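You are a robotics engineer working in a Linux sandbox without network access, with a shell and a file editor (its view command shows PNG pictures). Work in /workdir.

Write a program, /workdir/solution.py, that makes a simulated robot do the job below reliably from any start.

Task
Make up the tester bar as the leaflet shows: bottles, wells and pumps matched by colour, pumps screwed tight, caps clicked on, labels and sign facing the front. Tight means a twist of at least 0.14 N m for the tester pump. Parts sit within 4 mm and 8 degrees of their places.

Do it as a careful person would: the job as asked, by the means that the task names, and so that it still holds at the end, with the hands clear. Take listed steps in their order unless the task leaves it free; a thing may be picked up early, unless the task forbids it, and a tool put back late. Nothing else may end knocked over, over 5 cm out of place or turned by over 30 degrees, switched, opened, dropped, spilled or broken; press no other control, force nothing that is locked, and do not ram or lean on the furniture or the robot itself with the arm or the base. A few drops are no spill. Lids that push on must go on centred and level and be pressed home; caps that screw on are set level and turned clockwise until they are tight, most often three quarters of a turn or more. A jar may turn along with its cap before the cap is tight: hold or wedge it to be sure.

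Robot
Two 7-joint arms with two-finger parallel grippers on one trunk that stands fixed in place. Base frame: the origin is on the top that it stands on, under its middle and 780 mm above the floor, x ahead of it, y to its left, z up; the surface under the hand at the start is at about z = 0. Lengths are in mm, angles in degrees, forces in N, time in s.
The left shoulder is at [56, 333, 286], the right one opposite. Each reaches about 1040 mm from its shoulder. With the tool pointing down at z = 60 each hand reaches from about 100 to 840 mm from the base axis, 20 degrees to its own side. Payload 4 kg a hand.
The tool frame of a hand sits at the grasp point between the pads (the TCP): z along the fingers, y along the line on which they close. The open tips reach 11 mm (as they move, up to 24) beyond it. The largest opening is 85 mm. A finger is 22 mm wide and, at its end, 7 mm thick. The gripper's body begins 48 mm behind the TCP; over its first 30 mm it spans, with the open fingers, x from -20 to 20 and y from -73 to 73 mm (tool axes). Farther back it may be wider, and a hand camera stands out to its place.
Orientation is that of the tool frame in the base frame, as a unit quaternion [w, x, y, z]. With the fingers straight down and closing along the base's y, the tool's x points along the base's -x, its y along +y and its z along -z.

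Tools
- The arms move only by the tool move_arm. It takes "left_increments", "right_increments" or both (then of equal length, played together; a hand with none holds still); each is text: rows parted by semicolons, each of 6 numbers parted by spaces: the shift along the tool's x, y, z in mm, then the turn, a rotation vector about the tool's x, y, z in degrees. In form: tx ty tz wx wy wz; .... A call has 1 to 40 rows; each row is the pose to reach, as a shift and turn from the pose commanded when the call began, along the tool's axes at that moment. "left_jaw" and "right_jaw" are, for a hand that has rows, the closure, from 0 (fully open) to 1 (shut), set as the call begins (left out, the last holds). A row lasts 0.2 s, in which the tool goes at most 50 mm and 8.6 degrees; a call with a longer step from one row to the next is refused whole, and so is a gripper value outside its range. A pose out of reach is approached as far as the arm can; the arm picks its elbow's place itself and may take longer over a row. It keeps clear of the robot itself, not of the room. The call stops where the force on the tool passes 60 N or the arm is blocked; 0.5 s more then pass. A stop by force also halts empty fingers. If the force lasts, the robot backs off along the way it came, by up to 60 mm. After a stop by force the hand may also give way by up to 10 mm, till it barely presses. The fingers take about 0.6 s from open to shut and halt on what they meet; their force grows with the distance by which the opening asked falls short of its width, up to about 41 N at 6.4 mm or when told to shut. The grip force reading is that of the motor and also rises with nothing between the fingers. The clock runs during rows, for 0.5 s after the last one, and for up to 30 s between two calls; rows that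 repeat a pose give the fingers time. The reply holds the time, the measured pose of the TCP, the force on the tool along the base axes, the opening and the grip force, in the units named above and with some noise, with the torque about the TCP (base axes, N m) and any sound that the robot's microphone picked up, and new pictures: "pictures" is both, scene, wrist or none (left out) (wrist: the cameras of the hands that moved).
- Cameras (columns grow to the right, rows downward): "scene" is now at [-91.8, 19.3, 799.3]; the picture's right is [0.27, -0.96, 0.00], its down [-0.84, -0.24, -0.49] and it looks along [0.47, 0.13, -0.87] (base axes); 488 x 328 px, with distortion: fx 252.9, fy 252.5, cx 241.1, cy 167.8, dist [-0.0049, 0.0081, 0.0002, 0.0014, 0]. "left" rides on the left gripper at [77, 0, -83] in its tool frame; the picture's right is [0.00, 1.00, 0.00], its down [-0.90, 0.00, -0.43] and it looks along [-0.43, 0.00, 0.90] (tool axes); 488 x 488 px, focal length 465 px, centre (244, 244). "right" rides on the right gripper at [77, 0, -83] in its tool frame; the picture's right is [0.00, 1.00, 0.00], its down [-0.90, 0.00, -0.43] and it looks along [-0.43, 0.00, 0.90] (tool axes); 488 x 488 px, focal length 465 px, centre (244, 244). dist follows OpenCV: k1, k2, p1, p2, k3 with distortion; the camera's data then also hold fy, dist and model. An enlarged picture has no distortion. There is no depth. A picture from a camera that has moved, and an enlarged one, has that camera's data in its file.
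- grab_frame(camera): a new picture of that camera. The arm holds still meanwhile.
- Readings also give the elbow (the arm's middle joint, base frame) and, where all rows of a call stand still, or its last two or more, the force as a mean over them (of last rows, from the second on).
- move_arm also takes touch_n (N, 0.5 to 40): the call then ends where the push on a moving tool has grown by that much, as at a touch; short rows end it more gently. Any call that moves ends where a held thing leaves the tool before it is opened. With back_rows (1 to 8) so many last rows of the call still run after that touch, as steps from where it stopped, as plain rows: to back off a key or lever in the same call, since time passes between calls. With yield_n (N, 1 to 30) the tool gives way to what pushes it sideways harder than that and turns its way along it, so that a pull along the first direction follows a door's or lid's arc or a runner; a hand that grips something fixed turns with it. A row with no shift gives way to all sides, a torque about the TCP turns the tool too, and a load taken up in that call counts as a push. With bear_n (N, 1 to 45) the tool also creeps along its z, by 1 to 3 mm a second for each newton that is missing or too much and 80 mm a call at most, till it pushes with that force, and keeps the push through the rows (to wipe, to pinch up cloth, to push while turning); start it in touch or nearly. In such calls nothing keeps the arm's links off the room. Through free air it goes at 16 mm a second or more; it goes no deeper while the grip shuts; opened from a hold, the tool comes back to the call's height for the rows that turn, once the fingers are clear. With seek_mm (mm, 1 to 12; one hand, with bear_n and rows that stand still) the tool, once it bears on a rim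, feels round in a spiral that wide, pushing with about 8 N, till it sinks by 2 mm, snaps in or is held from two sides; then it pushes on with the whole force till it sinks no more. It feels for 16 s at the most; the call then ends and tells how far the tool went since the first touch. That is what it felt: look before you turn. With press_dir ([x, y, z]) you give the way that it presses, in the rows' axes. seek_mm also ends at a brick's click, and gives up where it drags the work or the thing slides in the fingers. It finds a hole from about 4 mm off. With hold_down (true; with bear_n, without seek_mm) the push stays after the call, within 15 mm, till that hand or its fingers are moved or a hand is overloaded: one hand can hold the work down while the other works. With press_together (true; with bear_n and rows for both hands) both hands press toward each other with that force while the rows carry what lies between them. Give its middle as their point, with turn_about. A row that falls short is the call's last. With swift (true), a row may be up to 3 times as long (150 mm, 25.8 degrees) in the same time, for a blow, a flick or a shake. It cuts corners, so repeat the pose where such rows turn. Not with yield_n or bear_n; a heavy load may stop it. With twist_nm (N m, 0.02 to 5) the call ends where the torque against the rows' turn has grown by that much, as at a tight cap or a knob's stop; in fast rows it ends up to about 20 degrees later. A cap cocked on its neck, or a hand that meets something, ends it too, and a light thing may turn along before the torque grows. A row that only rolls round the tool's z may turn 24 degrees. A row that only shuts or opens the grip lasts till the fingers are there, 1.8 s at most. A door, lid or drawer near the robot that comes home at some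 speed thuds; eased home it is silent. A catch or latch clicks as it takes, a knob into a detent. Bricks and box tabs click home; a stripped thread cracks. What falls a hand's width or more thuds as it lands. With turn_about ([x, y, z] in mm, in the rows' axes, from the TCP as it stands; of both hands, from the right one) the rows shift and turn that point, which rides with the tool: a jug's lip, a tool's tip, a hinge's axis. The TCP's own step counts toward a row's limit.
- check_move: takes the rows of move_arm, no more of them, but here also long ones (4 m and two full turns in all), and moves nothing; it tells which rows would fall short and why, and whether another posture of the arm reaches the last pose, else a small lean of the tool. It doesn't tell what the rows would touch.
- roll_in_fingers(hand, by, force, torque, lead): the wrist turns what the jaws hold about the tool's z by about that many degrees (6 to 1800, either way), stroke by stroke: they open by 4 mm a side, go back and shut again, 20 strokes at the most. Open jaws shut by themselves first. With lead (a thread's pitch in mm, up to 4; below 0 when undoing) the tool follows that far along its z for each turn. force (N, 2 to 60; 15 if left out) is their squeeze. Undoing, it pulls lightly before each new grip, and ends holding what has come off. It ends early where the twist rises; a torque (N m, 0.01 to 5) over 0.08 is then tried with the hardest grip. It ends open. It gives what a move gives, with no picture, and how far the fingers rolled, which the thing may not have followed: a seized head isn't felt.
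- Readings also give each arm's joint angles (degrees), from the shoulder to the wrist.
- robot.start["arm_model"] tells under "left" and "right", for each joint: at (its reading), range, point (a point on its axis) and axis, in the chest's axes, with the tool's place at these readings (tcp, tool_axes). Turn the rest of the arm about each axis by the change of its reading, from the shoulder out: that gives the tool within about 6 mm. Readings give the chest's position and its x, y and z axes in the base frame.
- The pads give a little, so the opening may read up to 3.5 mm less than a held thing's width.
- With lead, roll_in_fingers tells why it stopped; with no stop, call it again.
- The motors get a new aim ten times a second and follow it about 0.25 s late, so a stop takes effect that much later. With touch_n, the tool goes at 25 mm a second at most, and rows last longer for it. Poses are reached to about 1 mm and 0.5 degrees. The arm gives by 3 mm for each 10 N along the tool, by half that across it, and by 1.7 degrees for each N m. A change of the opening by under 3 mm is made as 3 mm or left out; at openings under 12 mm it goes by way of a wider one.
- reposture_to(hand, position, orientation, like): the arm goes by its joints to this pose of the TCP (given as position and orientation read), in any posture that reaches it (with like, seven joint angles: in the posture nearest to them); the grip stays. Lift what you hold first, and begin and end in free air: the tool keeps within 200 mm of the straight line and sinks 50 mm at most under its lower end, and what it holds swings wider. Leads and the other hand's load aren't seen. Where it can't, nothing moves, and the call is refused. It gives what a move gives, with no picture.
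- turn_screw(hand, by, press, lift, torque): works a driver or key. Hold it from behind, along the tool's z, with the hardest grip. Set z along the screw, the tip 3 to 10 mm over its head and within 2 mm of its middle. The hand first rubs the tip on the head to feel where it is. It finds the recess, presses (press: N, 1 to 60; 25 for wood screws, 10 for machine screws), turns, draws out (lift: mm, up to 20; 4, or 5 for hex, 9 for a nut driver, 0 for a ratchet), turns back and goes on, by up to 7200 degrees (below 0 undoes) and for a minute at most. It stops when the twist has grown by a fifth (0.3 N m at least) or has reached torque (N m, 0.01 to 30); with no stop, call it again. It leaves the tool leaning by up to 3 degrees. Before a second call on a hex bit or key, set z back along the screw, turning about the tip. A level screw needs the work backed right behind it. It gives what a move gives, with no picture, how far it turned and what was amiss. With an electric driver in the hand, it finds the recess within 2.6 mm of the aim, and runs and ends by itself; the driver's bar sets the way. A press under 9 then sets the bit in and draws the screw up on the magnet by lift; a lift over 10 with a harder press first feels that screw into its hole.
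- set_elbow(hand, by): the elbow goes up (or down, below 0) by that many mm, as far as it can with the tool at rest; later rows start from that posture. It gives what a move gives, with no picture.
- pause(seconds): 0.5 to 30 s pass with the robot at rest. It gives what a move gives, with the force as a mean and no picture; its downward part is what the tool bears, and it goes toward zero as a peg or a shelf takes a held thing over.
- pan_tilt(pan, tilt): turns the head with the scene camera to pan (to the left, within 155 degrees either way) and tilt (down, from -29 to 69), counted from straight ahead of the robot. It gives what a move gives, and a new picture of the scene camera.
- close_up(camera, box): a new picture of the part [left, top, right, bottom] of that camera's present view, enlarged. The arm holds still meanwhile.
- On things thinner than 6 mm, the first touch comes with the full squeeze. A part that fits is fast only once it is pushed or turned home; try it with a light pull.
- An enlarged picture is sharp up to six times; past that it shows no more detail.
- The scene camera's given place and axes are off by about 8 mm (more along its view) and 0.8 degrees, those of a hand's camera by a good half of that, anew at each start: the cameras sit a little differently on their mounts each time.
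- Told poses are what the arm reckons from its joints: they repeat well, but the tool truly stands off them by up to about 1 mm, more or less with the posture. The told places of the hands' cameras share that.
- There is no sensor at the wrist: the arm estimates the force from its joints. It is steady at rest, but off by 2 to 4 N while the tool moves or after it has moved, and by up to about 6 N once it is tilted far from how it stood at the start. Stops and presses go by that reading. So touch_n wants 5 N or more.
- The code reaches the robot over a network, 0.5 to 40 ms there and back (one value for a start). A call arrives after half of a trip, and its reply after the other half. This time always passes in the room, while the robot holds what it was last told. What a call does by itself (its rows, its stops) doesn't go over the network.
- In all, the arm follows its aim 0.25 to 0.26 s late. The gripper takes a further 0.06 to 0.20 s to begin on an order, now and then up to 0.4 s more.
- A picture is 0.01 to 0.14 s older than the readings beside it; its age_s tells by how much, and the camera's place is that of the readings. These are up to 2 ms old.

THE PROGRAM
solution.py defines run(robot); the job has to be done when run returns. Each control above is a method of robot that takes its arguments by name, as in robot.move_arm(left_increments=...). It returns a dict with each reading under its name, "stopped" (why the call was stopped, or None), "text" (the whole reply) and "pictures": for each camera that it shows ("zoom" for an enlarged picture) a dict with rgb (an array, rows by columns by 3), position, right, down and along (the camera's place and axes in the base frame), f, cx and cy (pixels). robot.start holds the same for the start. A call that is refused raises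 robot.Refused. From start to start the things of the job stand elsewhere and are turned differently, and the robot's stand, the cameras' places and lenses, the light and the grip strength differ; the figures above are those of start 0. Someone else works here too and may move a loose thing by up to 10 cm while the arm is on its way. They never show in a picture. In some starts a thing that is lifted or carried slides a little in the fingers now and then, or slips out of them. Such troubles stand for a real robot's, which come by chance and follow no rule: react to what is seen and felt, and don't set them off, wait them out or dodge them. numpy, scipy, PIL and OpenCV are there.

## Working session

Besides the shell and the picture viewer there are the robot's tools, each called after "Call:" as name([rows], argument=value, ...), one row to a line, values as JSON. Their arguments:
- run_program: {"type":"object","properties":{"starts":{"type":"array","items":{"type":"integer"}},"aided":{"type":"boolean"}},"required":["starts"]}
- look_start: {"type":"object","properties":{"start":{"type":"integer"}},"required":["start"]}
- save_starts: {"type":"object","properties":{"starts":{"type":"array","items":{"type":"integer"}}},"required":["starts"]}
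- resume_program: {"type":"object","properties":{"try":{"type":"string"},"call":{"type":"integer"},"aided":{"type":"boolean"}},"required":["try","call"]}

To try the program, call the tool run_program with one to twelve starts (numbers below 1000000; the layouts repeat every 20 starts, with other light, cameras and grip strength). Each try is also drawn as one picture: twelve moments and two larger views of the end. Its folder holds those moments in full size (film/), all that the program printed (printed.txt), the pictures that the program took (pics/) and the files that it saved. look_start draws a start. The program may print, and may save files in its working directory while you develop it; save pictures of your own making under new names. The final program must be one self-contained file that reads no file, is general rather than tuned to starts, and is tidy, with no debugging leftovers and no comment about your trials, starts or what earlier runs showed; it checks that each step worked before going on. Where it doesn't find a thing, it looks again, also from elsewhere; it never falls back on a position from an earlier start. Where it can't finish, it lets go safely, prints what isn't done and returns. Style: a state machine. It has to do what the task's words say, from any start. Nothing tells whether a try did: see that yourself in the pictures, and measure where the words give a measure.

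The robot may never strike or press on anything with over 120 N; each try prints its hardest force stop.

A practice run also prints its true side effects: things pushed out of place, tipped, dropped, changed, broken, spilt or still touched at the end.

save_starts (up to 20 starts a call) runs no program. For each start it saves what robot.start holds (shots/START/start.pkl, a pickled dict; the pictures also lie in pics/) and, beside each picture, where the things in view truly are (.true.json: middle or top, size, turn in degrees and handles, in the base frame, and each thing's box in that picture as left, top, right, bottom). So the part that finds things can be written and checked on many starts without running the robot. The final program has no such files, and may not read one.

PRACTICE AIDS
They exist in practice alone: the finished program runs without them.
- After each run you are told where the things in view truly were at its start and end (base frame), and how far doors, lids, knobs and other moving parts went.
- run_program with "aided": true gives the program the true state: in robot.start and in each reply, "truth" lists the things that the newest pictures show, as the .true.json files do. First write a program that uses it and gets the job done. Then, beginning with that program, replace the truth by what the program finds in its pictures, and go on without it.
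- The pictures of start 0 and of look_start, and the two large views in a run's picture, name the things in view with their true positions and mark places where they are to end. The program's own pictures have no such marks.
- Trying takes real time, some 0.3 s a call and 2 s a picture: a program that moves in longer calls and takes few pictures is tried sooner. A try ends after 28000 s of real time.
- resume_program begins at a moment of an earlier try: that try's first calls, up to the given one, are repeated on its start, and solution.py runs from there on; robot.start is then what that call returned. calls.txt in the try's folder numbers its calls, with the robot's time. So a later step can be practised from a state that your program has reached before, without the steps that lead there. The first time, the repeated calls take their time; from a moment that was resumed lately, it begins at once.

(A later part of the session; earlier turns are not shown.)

```bash
cd /workdir && cat src/p3*.py src/p4*.py
```

```text
# ---------------------------------------------------------------- the things

@dataclass(eq=False)
class Shape:
    """What a thing looks like and how much room it takes.

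    solids: convex pieces (corners, paint) from the foot up; the paint None stands for the thing's own colour.
    rims: sharp edges (corners, paint, whether it bounds a hole, whether it faces up or down).
    blocks: (low, high, half_x, half_y, corner) for keeping clear of it.
    rests: the poses that it takes on a level top at the origin, the upright one first.
    """
    solids: list
    rims: list
    blocks: list
    rests: list
    round: bool = False
    yaw_step: float = 15.0

    def __post_init__(self):
        self.middle = np.array([0.0, 0.0, (max(self.blocks[0][0], 0) + self.blocks[-1][1]) / 2])
        balls = []
        for low, high, half_x, half_y, _ in self.blocks:
            radius = min(half_x, half_y, (high - low) / 2)
            spans = ((radius - half_x, half_x - radius), (radius - half_y, half_y - radius), (low + radius, high - radius))
            axes = [np.linspace(a, b, 1 + math.ceil((b - a) / 10)) for a, b in spans]
            balls += [(*place, radius + 2) for place in itertools.product(*axes)]
        self.balls = np.array(balls)

    def blocks_at(self, pose):
        return [block(pose, *sizes) for sizes in self.blocks]


def stack(*rings):
    return np.vstack([oval(*ring) for ring in rings])


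def lying(middle, height):
    return shift(z=height) @ turn(y=90) @ shift(z=-middle)


OVAL = 2.6
BOTTLE_HEIGHT, WELL_DEPTH, WELL_PITCH, BAR_HEIGHT = 116.0, 26.0, 78.0, 42.0
SLOT_AHEAD, SLOT_DEPTH = 55.0, 11.0
TUBE_LENGTH = 85.0

BOTTLE = Shape(
    solids=[(stack((2, 15.9, 23.8, OVAL), (90, 15.6, 23.7, OVAL), (95.8, 13.8, 20, 2.3), (101, 11, 11.5)), None),
            (stack((102, 11.7, 11.7), (116, 10.5, 10.5)), None)],
    rims=[(oval(116, 10.5, 10.5), None, False, 1), (oval(116, 8.8, 8.8), None, True, 1)],
    blocks=[(0, 91, 16, 24, 13), (91, 96, 15, 22, 13), (96, 101, 13, 17, 13), (101, 116, 11.3, 11.3, 11.3)],
    rests=[np.eye(4), lying(58, 16)])
PUMP = Shape(
    solids=[(stack((2, 15, 15), (17.1, 15, 15), (18.3, 13.8, 13.8)), None),
            (stack((18.3, 10.2, 10.2), (27, 10.2, 10.2)), 'white'),
            (stack((32, 8.3, 8.3), (46, 8.3, 8.3), (46.5, 7.8, 7.8)), 'white')],
    rims=[],
    blocks=[(-TUBE_LENGTH, 0, 2.5, 2.5, 2.5), (0, 18, 15.3, 15.3, 15.3), (18, 46, 10.3, 10.3, 10.3)],
    rests=[np.eye(4), lying(23, 15.3)], round=True)
CAP = Shape(
    solids=[(stack((0, 13.25, 13.25), (32.8, 13.25, 13.25), (33.9, 12.1, 12.1)), None)],
    rims=[], blocks=[(0, 34, 13, 13, 13)],
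    rests=[np.eye(4), lying(17, 13)], round=True)
SIGN = Shape(
    solids=[(np.vstack([rectangle(0, 2, 75), rectangle(42, 2, 75)]), None)],
    rims=[], blocks=[(0, 42, 2, 75, 0)],
    rests=[np.eye(4), lying(21, 2)], yaw_step=4.0)
WELL = Shape(
    solids=[],
    rims=[(oval(WELL_DEPTH, 20.8, 28.8, OVAL), None, False, 1), (oval(WELL_DEPTH, 18.25, 26.25, OVAL), None, True, 1)],
    blocks=[(0, WELL_DEPTH, 21, 29, 15)], rests=[np.eye(4)])
SLOT = Shape(
    solids=[],
    rims=[(rectangle(SLOT_DEPTH, 5.4, 78.75), None, False, 1), (rectangle(SLOT_DEPTH, 3.9, 77.25), None, True, 1)],
    blocks=[(0, SLOT_DEPTH, 5.5, 79, 0)], rests=[np.eye(4)])
LEAFLET_LEAN = turn(y=-30)
LEAFLET = Shape(
    solids=[(apply(LEAFLET_LEAN @ shift(z=152.5) @ turn(y=90), rectangle(0, 152.5, 211)), 'white')],
    rims=[], blocks=[(0, 305, 2, 211, 0)], rests=[np.eye(4)])


@dataclass(eq=False)
class Kind:
    """How a sort of part is found, held and put in its place."""
    name: str
    shape: Shape
    patch: tuple          # bounds for the area of its patch of paint in a picture
    grips: tuple          # (the camera's side, how far from the middle along y, width between the pads, penalty)
    grip_height: float    # where on its axis the pads take it
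    squeeze: float        # the opening asked falls short of the width by so much
    most_lean: float      # of the tool against its axis when it is put in
    seat: float           # the height of its foot over the well's floor once it is put in
    entry: float          # how far over that it meets the place's rim
    leftover: float       # the most that may be missing to the seat
    face: np.ndarray = None   # points of the print on its front


ALL_ROUND = range(0, 360, 20)
BOTTLES = Kind('bottle', BOTTLE, (500, 7500), ((90, 0, 32, 0), (270, 0, 32, 0), (0, 0, 48, 20), (180, 0, 48, 20)), 81, 32, 53,
               0.0, WELL_DEPTH, 10.0, np.mgrid[15.5:16, -10:10:9j, 56:78:12j].reshape(3, -1).T)
PUMPS = Kind('pump', PUMP, (100, 1100), tuple((side, 0, 30, 0) for side in ALL_ROUND), 11, 30, 53,
             107.0, 9 + TUBE_LENGTH, 4.5)
CAPS = Kind('cap', CAP, (250, 2500), tuple((side, 0, 26.5, 0) for side in ALL_ROUND), 22, 4.5, 53, 119.0, 29.0, 5.5)
SIGNS = Kind('sign', SIGN, (250, 9000),
             tuple((side, along, 4, abs(along) / 10) for side in (90, 270) for along in (0, -8, -16, 46, 52, 58, 64)), 41, 4, 22,
             0.0, SLOT_DEPTH, 7.0, np.mgrid[2:3, -45:45:31j, 14:34:9j].reshape(3, -1).T)
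STEPS = (BOTTLES, PUMPS, CAPS, SIGNS)
THREAD_PITCH, THREAD_TRAVEL = 3.2, 5.0


@dataclass(eq=False)
class Part:
    kind: Kind
    colour: str
    pose: np.ndarray = None     # None while it isn't known where it is
    last_seen: np.ndarray = None
    views: list = field(default_factory=list)   # those that show it at this pose
    oriented: bool = False      # its front or its open end has been made out
    loose: bool = True

    def __str__(self):
        return '%s %s' % (self.colour, self.kind.name)

    @property
    def shape(self):
        return self.kind.shape

    @property
    def paint(self):
        return 'tinted' if self.kind is PUMPS else self.colour

    @property
    def pieces(self):
        return [(self.shape, self.paint, np.eye(4))]

    @property
    def middle(self):
        return apply(self.pose, self.shape.middle)

    def lose(self, where):
        self.pose, self.last_seen, self.views, self.oriented, self.loose = None, np.array(where), [], False, True


# ---------------------------------------------------------------- seeing

# Each paint as ranges of log(red / green) and log(green / blue), with the softness of their ends.
PAINTS = {
    'brown': ((0.09, 0.33), (0.21, 0.80), 0.05),
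    'orange': ((0.40, 2.0), (0.24, 4.0), 0.10),
    'yellow': ((0.16, 0.38), (0.72, 4.0), 0.08),
    'green': ((-4.0, -0.25), (0.14, 4.0), 0.10),
    'red': ((0.35, 4.0), (-0.4, 0.2), 0.10),
    'blue': ((-0.17, -0.045), (-0.14, 0.01), 0.04),
    'white': ((-0.05, 0.06), (-0.06, 0.07), 0.05),
}
COLOURS = ('brown', 'orange', 'yellow', 'green')
MOUNT_SPREAD = np.array([4.5, 4.5, 7.0, 0.45, 0.45, 0.45])
VIEW_SPREAD = [0.25, 0.25, 0.4]


def sample(image, pixels):
    """The image's values at pixel places of any shape."""
    grid = np.asarray(pixels - 0.5, np.float32).reshape(len(pixels), -1, 2)
    values = cv2.remap(image, grid, None, cv2.INTER_LINEAR, borderMode=cv2.BORDER_REPLICATE)
    return values.reshape(pixels.shape[:-1] + image.shape[2:])


def convex_outline(pixels):
    return cv2.convexHull(pixels.astype(np.float32), returnPoints=False)[:, 0]


def inside(polygon, pixels, margin):
    """Which pixels lie within `margin` of a convex polygon."""
    sides = np.roll(polygon, -1, 0) - polygon
    outward = sides[:, ::-1] * [1, -1] / (np.linalg.norm(sides, axis=1)[:, None] + 1e-9)
    return (pixels @ outward.T - (polygon * outward).sum(1)).max(1) < margin


class View:
    """A picture of a hand's camera, with the place that it was taken from."""

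    def __init__(self, arm, picture):
        self.arm, self.tool = arm, arm.pose
        self.told = shift(*picture['position'])
        axes = np.array([picture['right'], picture['down'], picture['along']], float).T
        self.told[:3, :3] = Rotation.from_matrix(axes).as_matrix()
        self.focal, self.centre = picture['f'], np.array([picture['cx'], picture['cy']])
        self.rgb = cv2.GaussianBlur(np.asarray(picture['rgb'], np.float32), (0, 0), 0.8)
        self.fingers = np.zeros(self.rgb.shape[:2], np.uint8)
        balls = hand_balls(arm.opening)
        balls = balls[balls[:, 2] > -60]
        centres = apply(self.tool, balls[:, :3])
        for centre, pixel, radius in zip(centres, self.project(centres), balls[:, 3]):
            cv2.circle(self.fingers, tuple(int(v) for v in pixel), int((radius + 2.5) * self.scale(centre)), 1, -1)
        self.hidden, self.maps = self.fingers, {}

    @property
    def camera(self):
        return self.told @ from_step(self.arm.mount)

    def project(self, points, camera=None):
        local = apply(inverse(self.camera if camera is None else camera), points)
        return local[..., :2] / np.maximum(local[..., 2:], 5.0) * self.focal + self.centre

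    def scale(self, point):
        """Pixels to a millimetre at a point."""
        return self.focal / max(apply(inverse(self.camera), point)[2], 5.0)

    def on_level(self, pixel, height):
        """The point at a height that a pixel shows."""
        camera = self.camera
        ray = camera[:3, :3] @ np.r_[(np.asarray(pixel) - self.centre) / self.focal, 1.0]
        return camera[:3, 3] + ray * (height - camera[2, 3]) / min(ray[2], -0.1)

    def shows(self, pixels, border=4):
        """Which pixels lie in the picture and aren't covered."""
        size = np.array(self.hidden.shape[::-1])
        column, row = np.clip(pixels, 0, size - 1).astype(int).T
        return ((pixels > border) & (pixels < size - border)).all(-1) & (self.hidden[row, column] == 0)

    def cover(self, things):
        """Leaves out what the fingers and some things (shape, pose) cover."""
        self.hidden = self.fingers.copy()
        for shape, pose in things:
            for corners, _ in shape.solids:
                pixels = np.clip(self.project(apply(pose, corners)), -3000, 3000)
                polygon = pixels[convex_outline(pixels)].astype(np.int32)
                cv2.fillConvexPoly(self.hidden, polygon, 1)
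                cv2.polylines(self.hidden, [polygon], True, 1, 5)

    def chroma(self):
        """log(red / green) and log(green / blue) of each pixel, with the camera's cast taken out."""
        logs = np.log(self.rgb / self.arm.white + 12.0)
        return logs[..., :2] - logs[..., 1:]

    def likeness(self, paint):
        """How much each pixel looks like a paint, from 0 to 1; 'tinted' is any colour of the wells."""
        key = (paint, tuple(self.arm.white))
        if key not in self.maps:
            self.maps[key] = (np.minimum(sum(self.likeness(colour) for colour in COLOURS), 1) if paint == 'tinted'
                              else self.paint_map(paint))
        return self.maps[key]

    def paint_map(self, paint):
        *ranges, softness = PAINTS[paint]
        low, high = np.array(ranges, np.float32).T
        chroma, light = self.chroma(), self.rgb[..., 1] + 1
        likeness = np.clip(np.minimum(chroma - low, high - chroma) / softness + 0.5, 0, 1).prod(2)
        if paint == 'white':
            likeness *= np.clip(3 * light / np.median(light) - 1.5, 0, 1)
        if paint == 'blue':  # the mat has nearly the caps' hue: they are lighter and a little bluer
            mat = (likeness > 0.5) & (self.fingers == 0)
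            hue, level = -0.02, 0.65 * np.median(light)
            if mat.mean() > 0.12:
                hue, level = np.percentile(chroma[mat, 1], 60), np.percentile(light[mat], 55)
            bluer = np.clip((hue - cv2.blur(chroma[..., 1], (5, 5))) / 0.04, -1, 1.3)
            likeness *= np.clip(1.5 * (bluer + np.log(light / level) / 0.4) - 0.8, 0, 1)
        return likeness.astype(np.float32)

    def edge_field(self):
        """The direction of the edges as a vector of twice their angle, of length near 1 where they are clear."""
        if 'edges' not in self.maps:
            logs = np.log(self.rgb + 25.0)
            across, down = cv2.Sobel(logs, -1, 1, 0) / 8, cv2.Sobel(logs, -1, 0, 1) / 8
            xx, yy, xy = (cv2.GaussianBlur((a * b).sum(2), (0, 0), 1.0)
                          for a, b in ((across, across), (down, down), (across, down)))
            self.maps['edges'] = np.dstack([xx - yy, 2 * xy]) / (xx + yy + 0.035 ** 2)[..., None]
        return self.maps['edges']


class Outline:
    """The edges that a thing shows in a view: points in its frame, their pixels, normals and paints."""

    def __init__(self, view, shape, colour, pose, spacing=4.0):
        self.view = view
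        camera = inverse(pose) @ view.camera
        eye = camera[2, 3]
        loops = []
        for corners, paint in shape.solids:
            pixels = view.project(corners, camera)
            order = convex_outline(pixels)
            loops.append((corners[order], pixels[order], paint or colour, 1.0))
        bodies = [(corners[:, 2].mean(), pixels, paint) for corners, pixels, paint, _ in loops]
        for corners, paint, hole, facing in shape.rims:
            if (eye - corners[0, 2]) * facing > 10:
                pixels = view.project(corners, camera)
                order = convex_outline(pixels)
                loops.append((corners[order], pixels[order], paint or colour, -1.0 if hole else 1.0))
        points, normals, paints = [np.zeros((0, 3))], [np.zeros((0, 2))], []
        for index, (corners, pixels, paint, sense) in enumerate(loops):
            sides = np.roll(pixels, -1, 0) - pixels
            lengths = np.linalg.norm(sides, axis=1) + 1e-9
            ends = np.cumsum(lengths)
            count = int(np.clip(ends[-1] / spacing, 8, 160))
            along = (np.arange(count) + 0.5) * ends[-1] / count
            side = np.searchsorted(ends, along)
            share = (1 - (ends[side] - along) / lengths[side])[:, None]
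            places = pixels[side] + sides[side] * share
            keep = view.shows(places)
            for other, (level, polygon, other_paint) in enumerate(bodies if index < len(bodies) else []):
                if other != index and (other_paint == paint or abs(level - eye) < abs(bodies[index][0] - eye)):
                    keep &= ~inside(polygon, places, 0.5)
            points.append((corners[side] + (np.roll(corners, -1, 0) - corners)[side] * share)[keep])
            normals.append((sides[side, ::-1] * [sense, -sense] / lengths[side, None])[keep])
            paints += [paint] * int(keep.sum())
        self.points, self.normals, self.paints = np.vstack(points), np.vstack(normals), np.array(paints)
        self.pixels = view.project(self.points, camera)
        self.scale = view.scale(apply(pose, shape.middle))

    def painted(self, places):
        """The likeness to each point's own paint at pixel places, one row to a point."""
        result = np.zeros(places.shape[:-1], np.float32)
        for paint in set(self.paints):
            chosen = self.paints == paint
            result[chosen] = sample(self.view.likeness(paint), places[chosen])
        return result

    def agreement(self, offsets):
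        """For each offset in pixels: how well the edges are there, the paint within them, and the paint without."""
        places = self.pixels[:, None] + offsets
        step = self.normals[:, None] * max(1.3, 1.2 * self.scale)
        across, down = self.normals.T
        doubled = np.c_[across ** 2 - down ** 2, 2 * across * down]
        edges = (sample(self.view.edge_field(), places) * doubled[:, None]).sum(2).mean(0)
        return edges, self.painted(places - step).mean(0), self.painted(places + 2 * step).mean(0)

    def merit(self, offsets):
        if len(self.points) < 12:
            return np.zeros(len(offsets))
        edges, within, without = self.agreement(offsets)
        return 0.55 * edges + 0.45 * within - 0.15 * without

    def find_edges(self, reach):
        """Where the picture's edges lie along the normals, within `reach` pixels, and how clear each is."""
        step = max(0.5, reach / 24)
        offsets = np.arange(-math.ceil(reach / step) - 2, math.ceil(reach / step) + 3) * step
        places = self.pixels[:, None] + self.normals[:, None] * offsets[:, None]
        tangents = self.normals[:, None, ::-1] * [1, -1]
        profile = sum(sample(self.view.rgb, places + tangents * k) for k in (-1.2, 0, 1.2)) / 3
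        slope = np.linalg.norm(profile[:, 2:] - profile[:, :-2], axis=2) / (2 * step)
        places, offsets, side = places[:, 1:-1], offsets[1:-1], self.normals[:, None] * 2.0
        fitting = np.clip(0.6 + self.painted(places - side) - 0.7 * self.painted(places + side), 0.15, None)
        peaks = (slope[:, 1:-1] >= slope[:, :-2]) & (slope[:, 1:-1] >= slope[:, 2:])
        worth = (np.sqrt(slope) * fitting * np.exp(-0.5 * (offsets / reach) ** 2))[:, 1:-1] * peaks
        rows, best = np.arange(len(slope)), worth.argmax(1) + 1
        before, peak, after = (slope[rows, best + k] for k in (-1, 0, 1))
        found = offsets[best] + step * np.clip(0.5 * (before - after) / np.minimum(before - 2 * peak + after, -1e-6), -1, 1)
        return self.pixels + self.normals * found[:, None], peaks.any(1) * np.clip((peak - 1.5) / 4, 0, 1)


def offset_grid(span, count):
    steps = np.linspace(-span, span, count)
    return np.stack(np.meshgrid(steps, steps), -1).reshape(-1, 2)


def sightings(pieces, pose, views, reach, search):
    """The edges near the outlines of pieces: (view's index, outline, points, edges, clearness, reach in pixels)."""
    seen = []
    for index, view in enumerate(views):
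        outlines = [(Outline(view, shape, colour, pose @ place), place) for shape, colour, place in pieces]
        outlines = [(outline, place) for outline, place in outlines if len(outline.points) > 3]
        offset = np.zeros(2)
        if search and outlines:
            offsets = offset_grid(search * outlines[0][0].scale, 1 + 2 * round(search * 1.3))
            offset = offsets[sum(outline.merit(offsets) * len(outline.points) for outline, _ in outlines).argmax()]
        for outline, place in outlines:
            outline.pixels += offset
            pixels = max(1.6, reach * outline.scale)
            seen.append((index, outline, apply(place, outline.points), *outline.find_edges(pixels), pixels))
    return seen


def fit(pieces, pose, slack, views, reach=2.5, search=0.0, calibrate=False):
    """Moves a pose until the outlines of its pieces (shape, colour, place) lie on the edges in the views.

    `slack` tells how far the pose may be off along and about the axes of a frame: (frame, six spreads).
    The outlines are first slid to their best place within `search` mm; edges are then sought within `reach` mm.
    With `calibrate`, the place of the views' camera on its hand is corrected too.
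    Each view may be a little off by itself, and its edges a little wide or narrow.
    """
    frame, spreads = slack
    local = inverse(frame) @ pose
    spreads = np.maximum(np.r_[spreads, MOUNT_SPREAD * calibrate, VIEW_SPREAD * len(views)], 1e-4)
    free = np.flatnonzero(spreads[:12] > 1e-3)
    state = np.zeros(len(spreads))
    state[6:12] = views[0].arm.mount * calibrate

    def misses_at(values, view, outline, points, edges):
        camera = view.told @ from_step(values[6:12]) if calibrate else view.camera
        pixels = view.project(apply(frame @ from_step(values[:6]) @ local, points), camera)
        return ((pixels - edges) * outline.normals).sum(1)

    for stage, share in enumerate((1.0, 1.0, 0.6, 0.4, 0.25)):
        seen = sightings(pieces, pose, views, reach * share, search if stage == 0 else 0)
        for step in range(4):
            normal, pull = np.diag(spreads ** -2.0), state * spreads ** -2.0
            for index, outline, points, edges, weights, pixels in seen:
                given, own = (views[index], outline, points, edges), slice(12 + 3 * index, 15 + 3 * index)
                misses = misses_at(state, *given)
                slopes = np.zeros((len(points), len(state)))
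                for k in free:
                    slopes[:, k] = (misses_at(state[:12] + 0.01 * np.eye(12)[k], *given) - misses) / 0.01
                slopes[:, own] = np.c_[outline.normals * (outline.scale + 1.0), np.ones(len(points))]
                misses += slopes[:, own] @ state[own]
                if stage or step:
                    weights = weights / (1 + (misses / max(0.6, 0.35 * pixels)) ** 2) ** 1.5
                normal += slopes.T @ (slopes * weights[:, None])
                pull += slopes.T @ (misses * weights)
            state -= np.linalg.solve(normal, pull)
        pose = frame @ from_step(state[:6]) @ local
        if calibrate:
            views[0].arm.mount = state[6:12].copy()
    return pose


def resting_slack(shape, pose, across, height):
    """The slack of a thing that rests on a level top."""
    yaw = 0.0 if shape.round and slant(pose) < 5 else 15.0
    return shift(*apply(pose, shape.middle)), (across, across, height, 0, 0, yaw)


def merit(view, shape, colour, pose):
    """How well a view bears out a thing at a pose, from 0 to 1."""
    outline = Outline(view, shape, colour, pose, spacing=3.0)
    if len(outline.points) < 12:
        return 0.0
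    edges, clearness = outline.find_edges(max(3.0, 1.5 * outline.scale))
    misses = ((edges - outline.pixels) * outline.normals).sum(1) / (0.45 + 0.2 * outline.scale)
    close = np.mean(np.sqrt(clearness) * np.exp(-0.5 * misses ** 2))
    return float(math.sqrt(close * max(outline.merit(np.zeros((1, 2)))[0], 0)))


def seeds(view, paint, level, areas):
    """The middles of the patches of a paint whose area in square mm lies between two bounds, the largest first."""
    mask = ((view.likeness(paint) > 0.5) & (view.hidden == 0)).astype(np.uint8)
    mask = cv2.morphologyEx(cv2.morphologyEx(mask, cv2.MORPH_CLOSE, np.ones((3, 3))), cv2.MORPH_OPEN, np.ones((2, 2)))
    _, _, boxes, middles = cv2.connectedComponentsWithStats(mask)
    found = []
    for area, middle in zip(boxes[1:, cv2.CC_STAT_AREA], middles[1:] + 0.5):
        area /= view.scale(view.on_level(middle, level)) ** 2
        if areas[0] < area < areas[1]:
            found.append((area, middle))
    return [middle for _, middle in sorted(found, key=lambda item: -item[0])]


def match(view, shape, colour, pixel, levels):
    """The pose in which a shape, resting at one of the levels, best explains the picture near a pixel: (merit, pose)."""
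    guesses = []
    for level, (index, rest) in itertools.product(levels, enumerate(shape.rests)):
        span = 1 if shape.round and index == 0 else 180 if index == 0 or shape in (CAP, SIGN) else 360
        middle = apply(rest, shape.middle)
        spot = view.on_level(pixel, level + middle[2])
        offsets = offset_grid(22 * view.scale(spot), 23)
        best = (0.0, None)
        for yaw in np.arange(0, span, shape.yaw_step):
            stance = turn(z=yaw) @ shift(*-middle) @ rest
            merits = Outline(view, shape, colour, shift(*spot) @ stance, spacing=6.0).merit(offsets)
            if merits.max() > best[0]:
                best = merits.max(), shift(*view.on_level(pixel + offsets[merits.argmax()], spot[2])) @ stance
        guesses.append(best)
    guesses.sort(key=lambda guess: -guess[0])
    results = [(0.0, None)]
    for rough, pose in guesses[:3]:
        if rough > max(0.25, 0.75 * guesses[0][0]):
            pose = fit([(shape, colour, np.eye(4))], pose, resting_slack(shape, pose, 5, 0), [view], 3.0)
            results.append((merit(view, shape, colour, pose), pose))
    return max(results, key=lambda result: result[0])
```

```bash
cd /workdir && cat src/p5*.py src/p6*.py
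```

```text
# ---------------------------------------------------------------- what is where

MAT = 8.0
WELL_FLOOR = MAT + BAR_HEIGHT - WELL_DEPTH
RACK = MAT + TUBE_LENGTH + 5
SURE, PLAUSIBLE = 0.56, 0.45
# log(red / green) and log(green / blue) of the wells, in the order of COLOURS
WELL_CHROMA = np.array([[0.14, 0.3], [0.56, 0.5], [0.24, 0.8], [-0.6, 0.6]])


def well_place(index):
    return shift(y=(index - 1.5) * WELL_PITCH)


WELL_PIECES = [(WELL, 'tinted', well_place(index)) for index in range(4)]


def balance_white(view):
    """Takes the camera's cast from the lightest part of a view, which is the bar's board or the leaflet."""
    pixels = view.rgb[view.fingers == 0]
    pixels = pixels[pixels.max(1) < 250]
    lightest = pixels[pixels.min(1) >= np.percentile(pixels.min(1), 90)]
    view.arm.white = np.median(lightest / lightest[:, 1:2], 0).astype(np.float32)


def find_bar(view):
    """The bar's pose from four wells in a row, or None. Its x points to the front, its origin is on the wells' floor."""
    matches = [match(view, WELL, 'tinted', pixel, [WELL_FLOOR])
               for pixel in seeds(view, 'tinted', WELL_FLOOR + WELL_DEPTH, (200, 3500))[:20]]
    wells = [pose[:3, 3] for quality, pose in matches if quality > PLAUSIBLE]
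    best = (20.0, None)
    for left, right in itertools.permutations(wells, 2):
        misfit = abs(np.linalg.norm(left - right) - 3 * WELL_PITCH) / 2
        misfit += sum(min(np.linalg.norm(left + (right - left) * share - well) for well in wells) for share in (1 / 3, 2 / 3))
        if left[1] > right[1] and misfit < best[0]:
            best = misfit, shift(*(left + right) / 2) @ turn(z=heading(left - right) + 90)
    return best[1]


def well_colours(view, bar):
    rim = oval(WELL_DEPTH, 19.5, 27.5, OVAL)
    chroma = np.array([np.median(sample(view.chroma(), view.project(apply(bar @ well_place(index), rim))), 0)
                       for index in range(4)])
    order = min(itertools.permutations(range(4)), key=lambda order: ((chroma - WELL_CHROMA[list(order)]) ** 2).sum())
    return [COLOURS[index] for index in order]


def collar_colour(views, pose):
    points = apply(pose, np.vstack([oval(18, 12.5, 12.5), oval(12, 14, 14)]))
    votes = {colour: sum(sample(view.likeness(colour), view.project(points)).mean() for view in views) for colour in COLOURS}
    votes['brown'] *= 0.6
    return max(votes, key=votes.get)


def print_evidence(view, part, pose):
    """From -1 for a plain face to 1 for a printed one, on the front of a part at a pose."""
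    pixels = view.project(apply(pose, part.kind.face))
    pixels = pixels[view.shows(pixels)]
    if len(pixels) < 0.4 * len(part.kind.face):
        return 0.0
    return 1 - 2 * float(sample(view.likeness(part.colour), pixels).mean())


def hollow_evidence(view, pose):
    """From -1 for a closed end to 1 for an open one, at the foot of a cap at a pose: a wall's end shows as a ring."""
    rings = np.array([view.project(apply(pose, oval(0, radius, radius))) for radius in np.arange(9.0, 12.1, 0.25)])
    light = np.log(sample(view.rgb[..., 1], rings) + 8)
    steps = (light[4:] - light[:-4]).max(0)
    return float(np.clip(np.median(steps) / 0.07 - 1, -1, 1))


def on_mat(view, shape, pose):
    """Whether a view shows the blue-grey mat around a thing."""
    covered = view.hidden
    view.cover([(shape, pose)])
    pixels = view.project(apply(shift(*apply(pose, shape.middle)[:2]), stack(*((MAT, size, size) for size in (20, 30, 40)))))
    shown, view.hidden = view.shows(pixels), covered
    red, blue = sample(view.chroma(), pixels).T
    return (shown & (abs(red + 0.12) < 0.1) & (abs(blue) < 0.15)).sum() > 0.3 * shown.sum()


def lowest(shape, pose):
    return min(apply(pose, corners)[:, 2].min() for corners, _ in shape.solids)


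class World:
    """What is known of the bar, the parts and the things around them."""

    def __init__(self, arms):
        self.arms = arms
        self.bar, self.leaflet, self.colours = None, None, None
        self.parts = [Part(kind, colour) for kind in (BOTTLES, PUMPS) for colour in COLOURS]
        self.parts += [Part(CAPS, 'blue') for _ in range(4)] + [Part(SIGNS, 'red')]
        self.rack, self.clutter = [], []

    def known(self, without=None):
        return [part for part in self.parts if part.pose is not None and part is not without]

    def blocks(self, without=None, floor=MAT):
        blocks = [block(np.eye(4), -100, floor, 3000, 3000)] + self.rack
        blocks += [block(shift(-55), 0, 200, 55, 55, 55), block(shift(-90), 0, 900, 55, 55, 55)]
        for arm in self.arms:
            blocks += [block(shift(*arm.shoulder[:2]), 0, 230, 60, 60, 60), block(shift(*arm.shoulder[:2]), 230, 700, 78, 78, 78)]
        if self.bar is None:
            return blocks + [block(np.eye(4), 0, 275, 3000, 3000)]
        shelf, wall = (self.bar @ shift(-behind - 200, 0, -WELL_FLOOR) for behind in (270, 400))
        blocks += [block(self.bar @ shift(17), -30, 0, 51, 161), block(shelf, 0, 280, 200, 1500), block(wall, 0, 1500, 200, 1500)]
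        blocks += SLOT.blocks_at(self.bar @ shift(SLOT_AHEAD))
        for _, _, place in WELL_PIECES:
            blocks += WELL.blocks_at(self.bar @ place)
        easel, width = (self.bar @ shift(-55, 0, -WELL_FLOOR), 330) if self.leaflet is None else (self.leaflet, 213)
        blocks += [block(easel @ LEAFLET_LEAN @ shift(-12), 0, 307, 14, width), block(easel @ shift(-165), 0, 266, 30, width),
                   block(easel @ shift(-110), 0, 60, 80, width)]
        for part in self.known(without):
            blocks += part.shape.blocks_at(part.pose)
        return blocks

    def margins(self, without):
        """Room around the loose bottles, which may not be just where they were seen."""
        bottles = [part for part in self.parts if part.kind is BOTTLES and part.loose and part is not without]
        spots = [(part.last_seen, 130) if part.pose is None else (part.middle, 70) for part in bottles]
        return [block(shift(*spot[:2]), 0, MAT + BOTTLE_HEIGHT, room, room, room) for spot, room in spots if spot is not None]

    def locate_leaflet(self, views):
        """Seeks the leaflet behind the bar. Until it is found, a wide space there counts as taken."""
        def support(pose):
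            outlines = [Outline(view, LEAFLET, None, pose, spacing=8.0) for view in views]
            return sum(len(outline.points) * np.dot([1, 1, -1], outline.agreement(np.zeros((1, 2))))[0]
                       for outline in outlines if len(outline.points))

        pose = self.bar @ shift(-70, 0, -WELL_FLOOR)
        pose = max((pose @ shift(x) @ turn(z=yaw) for x in range(-60, 36, 3) for yaw in range(-8, 9)), key=support)
        pose = max((pose @ shift(y=y) for y in range(-130, 130, 2)), key=support)
        pose = fit([(LEAFLET, None, np.eye(4))], pose, (pose, (5, 5, 0, 0, 0, 2)), views, 4.0)
        if np.median([merit(view, LEAFLET, None, pose) for view in views]) > 0.4:
            self.leaflet = pose

    def note_clutter(self, view):
        """Coloured things that are no parts are kept clear of, where there is a choice."""
        self.hide_known(view)
        mask = cv2.morphologyEx(((view.likeness('tinted') > 0.5) & (view.hidden == 0)).astype(np.uint8),
                                cv2.MORPH_OPEN, np.ones((15, 15)))
        for contour in cv2.findContours(mask, cv2.RETR_EXTERNAL, cv2.CHAIN_APPROX_SIMPLE)[0]:
            corners = np.array([view.on_level(pixel, 45)[:2] for pixel in contour[:, 0]], np.float32)
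            middle, size, angle = cv2.minAreaRect(corners)
            if size[0] * size[1] > 700:
                self.clutter.append(block(shift(*middle) @ turn(z=angle), 0, 80, size[0] / 2, size[1] / 2))

    def hide_known(self, view):
        things = [(part.shape, part.pose) for part in self.known()]
        view.cover(things + ([] if self.leaflet is None else [(LEAFLET, self.leaflet)]))

    def hide_nearer(self, view, point, without=()):
        """Leaves out of a view the parts that stand between the camera and a point."""
        eye = view.camera[:3, 3]
        view.cover([(part.shape, part.pose) for part in self.known() if part not in without
                    and np.linalg.norm(part.middle - eye) < np.linalg.norm(point - eye) + 15])

    def in_sight(self, part, view):
        """Whether enough of a part's outline is in a view to judge it."""
        self.hide_nearer(view, part.middle, [part])
        if not view.shows(view.project(part.middle[None]), 30)[0]:
            return False
        shown = len(Outline(view, part.shape, part.paint, part.pose).points)
        view.hidden = np.zeros_like(view.hidden)
        whole = len(Outline(view, part.shape, part.paint, part.pose).points)
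        self.hide_nearer(view, part.middle, [part])
        return shown > 0.6 * whole

    def refine(self, part, height_slack):
        """Fits a part to the views that show it; one that is near the mat, the table or the rack rests on it."""
        free = fit(part.pieces, part.pose, resting_slack(part.shape, part.pose, 2, height_slack), part.views, 1.8)
        foot = free[2, 3] if slant(free) < 5 else lowest(part.shape, free)
        ray = apply(free, part.shape.middle) - part.views[-1].camera[:3, 3]
        options = []
        for level, bonus in ((MAT, 0.3 * on_mat(part.views[-1], part.shape, free)), (0.0, 0.03), (RACK, 0.0)):
            if abs(level - foot) < 12:
                pose = shift(*ray * (level - foot) / ray[2]) @ free
                pose = fit(part.pieces, pose, resting_slack(part.shape, pose, 3, 0), part.views, 1.8)
                options.append((bonus + np.mean([merit(view, part.shape, part.paint, pose) for view in part.views]), pose))
        part.pose = max(options, key=lambda option: option[0], default=(0, free))[1]

    def confirm(self, part, view):
        """Whether a view shows a loose part about where it was; its pose is then brought up to date."""
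        self.hide_nearer(view, part.middle, [part])
        pose = fit(part.pieces, part.pose, resting_slack(part.shape, part.pose, 4, 0), [view], 2.0, 6.0)
        if merit(view, part.shape, part.paint, pose) < PLAUSIBLE:
            return False
        distance, angle = difference(pose, part.pose)
        earlier = [old for old in part.views if old.arm is view.arm and distance < 2.5 and angle < 8]
        part.pose, part.views = pose, earlier[-2:] + [view]
        self.refine(part, 1.5 if earlier else 0)
        return True

    def candidates(self, kind, views):
        """What looks like a missing part of a kind in each of two views: (merit, part)."""
        colours = {part.colour for part in self.parts if part.kind is kind and part.pose is None}
        paints = ['white'] * (kind is PUMPS) + sorted(colours)
        levels = [MAT] + [RACK] * (kind in (PUMPS, CAPS)) + [WELL_FLOOR + kind.seat] * (kind is PUMPS)
        found = []
        for view, other in (views, views[::-1]):
            self.hide_known(view)
            starts = [(paint, pixel) for paint in paints for pixel in seeds(view, paint, levels[-1] / 2 + 30, kind.patch)[:8]]
            view.hidden, other.hidden = view.fingers, other.fingers
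            for colour, pixel in starts:
                part = Part(kind, colour, views=list(views))
                quality, part.pose = match(view, part.shape, part.paint, pixel, levels)
                if quality < PLAUSIBLE or any(np.linalg.norm(part.middle - twin.middle) < 12 for _, twin in found):
                    continue
                ray = part.middle - view.camera[:3, 3]
                slid = [shift(*ray * rise / ray[2]) @ part.pose for rise in np.arange(-12, 26, 2.0)]
                part.pose = max(slid, key=lambda pose: Outline(other, part.shape, part.paint, pose).merit(np.zeros((1, 2)))[0])
                self.refine(part, 5)
                merits = [merit(each, part.shape, part.paint, part.pose) for each in views]
                if min(merits) > PLAUSIBLE and np.mean(merits) > SURE:
                    part.colour = collar_colour(views, part.pose) if kind is PUMPS else colour
                    found.append((np.mean(merits), part))
        return found

    def identify(self, pairs):
        """Gives the missing parts the poses at which pairs of views show them."""
        for kind in STEPS:
            if all(part.pose is not None for part in self.parts if part.kind is kind):
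                continue
            found = [entry for views in pairs for entry in self.candidates(kind, views)]
            for _, seen in sorted(found, key=lambda entry: -entry[0]):
                missing = [part for part in self.parts if part.pose is None and (part.kind, part.colour) == (kind, seen.colour)]
                if missing and all(np.linalg.norm(part.middle - seen.middle) > 15 for part in self.known()):
                    missing[0].pose, missing[0].views, missing[0].oriented = seen.pose, seen.views, False
                    if kind is PUMPS and slant(seen.pose) < 5 and abs(seen.pose[2, 3] - RACK) < 12:
                        self.rack.append(block(shift(*seen.pose[:2, 3]), 0, min(seen.pose[2, 3], RACK), 38, 38))


# ---------------------------------------------------------------- choosing grips

LEANS = (0, 8, 15, 22, 30, 37, 45, 53, 60, 75, 90, 105, 120, 135, 150, 165, 180)
HOVER = 60.0
PICK_GAP, RELEASE_GAP = 16.0, 9.0
STROKE = 120.0


@dataclass
class Plan:
    cost: float
    arm: Arm
    hold: np.ndarray     # the tool in the part's frame
    width: float
    target: np.ndarray = None   # where the part goes
    final: bool = True          # False if it is only set down on the way


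def hold_on(kind, side, lean, along=0.0):
    """The tool's pose in a part's frame. Leaning, it takes a small part with less of the pads, to keep their corners up."""
    back = 14 if lean == 0 or not kind.shape.round else 16 if abs(lean) < 10 else 19
    return shift(0, along, kind.grip_height) @ downward(side, lean) @ shift(z=-back)


class Planner:
    """Weighs poses of the hands against the arms' reach and the things around, with one part left out."""

    def __init__(self, world, active, part=None, failures=()):
        self.world, self.active, self.part, self.failures = world, active, part, failures
        floor = MAT if part is None or part.pose is None else min(MAT, lowest(part.shape, part.pose))
        self.solid = Obstacles(world.blocks(part, floor))
        self.doubtful = Obstacles(world.clutter) if world.clutter else None
        self.hands = {}

    def cost_at(self, arm, tool, opening, lift=0.0):
        """What speaks against a pose that is reached from `lift` above; infinite if it can't be."""
        leeway = arm.leeway(tool)
        if leeway >= 0 and lift:
            leeway = min(leeway, arm.leeway(raised(tool, lift)))
        if leeway < 0:
            return math.inf
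        if opening not in self.hands:
            balls = hand_balls(opening)
            self.hands[opening] = balls[balls[:, 2] > -15], balls[balls[:, 2] <= -15]
        tips, rest = self.hands[opening]
        tip_gap, gap = self.solid.clearance(tool, tips), self.solid.clearance(tool, rest)
        if tip_gap < 1.0 or gap < 2.0:
            return math.inf
        cost = 5 * math.exp(-tip_gap / 3) + 22 * math.exp(-gap / 7) + 6 * math.exp(-leeway / 3)
        if self.doubtful:
            cost += 25 * math.exp(-max(self.doubtful.clearance(tool, rest), -8) / 8)
        for failed_arm, pose in self.failures:
            distance, angle = difference(pose, tool)
            cost += 30 * (failed_arm is arm and distance < 25 and angle < 25)
        return cost

    def switch_cost(self, arm):
        return 0.0 if arm is self.active else 8.0

    def best_pose(self, options, opening):
        """The best of (penalty, arm, pose) for an empty hand: (arm, pose)."""
        costs = [penalty + self.switch_cost(arm) + self.cost_at(arm, pose, opening) for penalty, arm, pose in options]
        if min(costs) == math.inf:
            raise Trouble('no hand gets there')
        return options[int(np.argmin(costs))][1:]

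    def placing(self, arm, hold, width, targets, lift):
        """The best of the part's target poses for a hold: (cost, target)."""
        usable = [target for target in targets if slant(target @ hold) > 120]
        costs = [self.cost_at(arm, target @ hold, width + RELEASE_GAP, lift) for target in usable]
        return (min(costs), usable[int(np.argmin(costs))]) if usable else (math.inf, None)

    def transfer(self, pose, targets, final):
        """The best way for one hand to take the part from a pose to one of the targets, or None."""
        kind, best = self.part.kind, None
        lift = max(HOVER, kind.entry + 35) if final else HOVER
        pick_lift = TUBE_LENGTH + 30 if kind is PUMPS and slant(pose) < 45 else HOVER
        groups = [kind.grips] if kind.shape.round else [[grip] for grip in kind.grips]
        for size in LEANS:
            if final and (size > kind.most_lean or best and 0.4 * size > best.cost):
                break
            for lean, arm, grips in itertools.product({size, -size}, self.world.arms, groups):
                picks = []
                for side, along, width, penalty in grips:
                    hold = hold_on(kind, side, lean, along)
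                    tool = pose @ hold
                    if slant(tool) > 125 and abs(tool[2, 1]) < 0.15:
                        cost = penalty + 0.2 * (180 - slant(tool)) + self.cost_at(arm, tool, width + PICK_GAP, pick_lift)
                        picks.append(Plan(cost + self.switch_cost(arm), arm, hold, width, final=final))
                plan = min(picks, key=lambda pick: pick.cost, default=None)
                if plan is None or plan.cost >= (best.cost if best else math.inf):
                    continue
                cost, plan.target = self.placing(arm, plan.hold, plan.width, targets, lift)
                if cost < math.inf:
                    plan.cost += cost + 0.2 * (180 - slant(plan.target @ plan.hold))
                    best = plan if best is None or plan.cost < best.cost else best
        return best

    def resting_places(self):
        """Poses for setting the part down on the free mat beyond the bar's inner end, upright ones first."""
        shape, bar = self.part.shape, self.world.bar
        spots = [apply(bar, [ahead, along, MAT - WELL_FLOOR]) for along in (280, 260, 300, 240, 320) for ahead in (15, 0, 35)]
        probe = np.array([[0, 0, 30.0, 0]])
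        things = Obstacles(self.world.blocks(self.part, -100) + self.world.clutter)
        spot = max(spots, key=lambda place: min(things.clearance(shift(*place), probe), 95))
        rests = shape.rests[1:] if self.part.kind is PUMPS else shape.rests[:1] if self.part.kind is SIGNS else shape.rests
        poses = [shift(*spot) @ turn(z=heading(bar[:2, 0]) + yaw) @ rest for rest in rests for yaw in (0, 180, 90, 270, 45, 225)]
        return [pose for pose in poses if things.clearance(pose, shape.balls) > 8]

    def route(self, targets):
        """The next transfer that brings the part to one of the targets, by way of the mat if need be."""
        best = self.transfer(self.part.pose, targets, True)
        if best is not None and best.cost < 50:
            return best
        for place in self.resting_places():
            turned = [place @ turn(z=yaw) for yaw in ALL_ROUND] if self.part.shape.round else [place]
            onward = self.transfer(place, targets, True)
            first = onward and self.transfer(self.part.pose, turned, False)
            if first:
                first.cost += onward.cost + 10
                return first if best is None or first.cost < best.cost else best
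        return best

    def screwing(self, pose):
        """The arm and the hold from which a clockwise stroke about a pump's axis is free: (arm, hold)."""
        best = (math.inf, None, None)
        for size in LEANS[:5]:
            for lean, arm, side in itertools.product({size, -size}, self.world.arms, ALL_ROUND):
                hold = hold_on(PUMPS, side, lean)
                tools = [pose @ turn(z=-angle) @ hold for angle in np.linspace(0, STROKE, 7)]
                if 0.6 * size > best[0] or min(arm.leeway(raised(tool, -THREAD_TRAVEL)) for tool in tools) < 0:
                    continue
                rolls = [arm.angles_for(tool)[6] for tool in tools]
                if np.ptp(rolls) < 180:
                    cost = max(self.cost_at(arm, tool, 30 + PICK_GAP, HOVER) for tool in tools)
                    cost += 0.6 * size + self.switch_cost(arm) + abs(rolls[0] - arm.angles[6]) / 200
                    best = (cost, arm, hold) if cost < best[0] else best
        if best[1] is None:
            raise Trouble('no hand can turn the pump')
        return best[1:]
```

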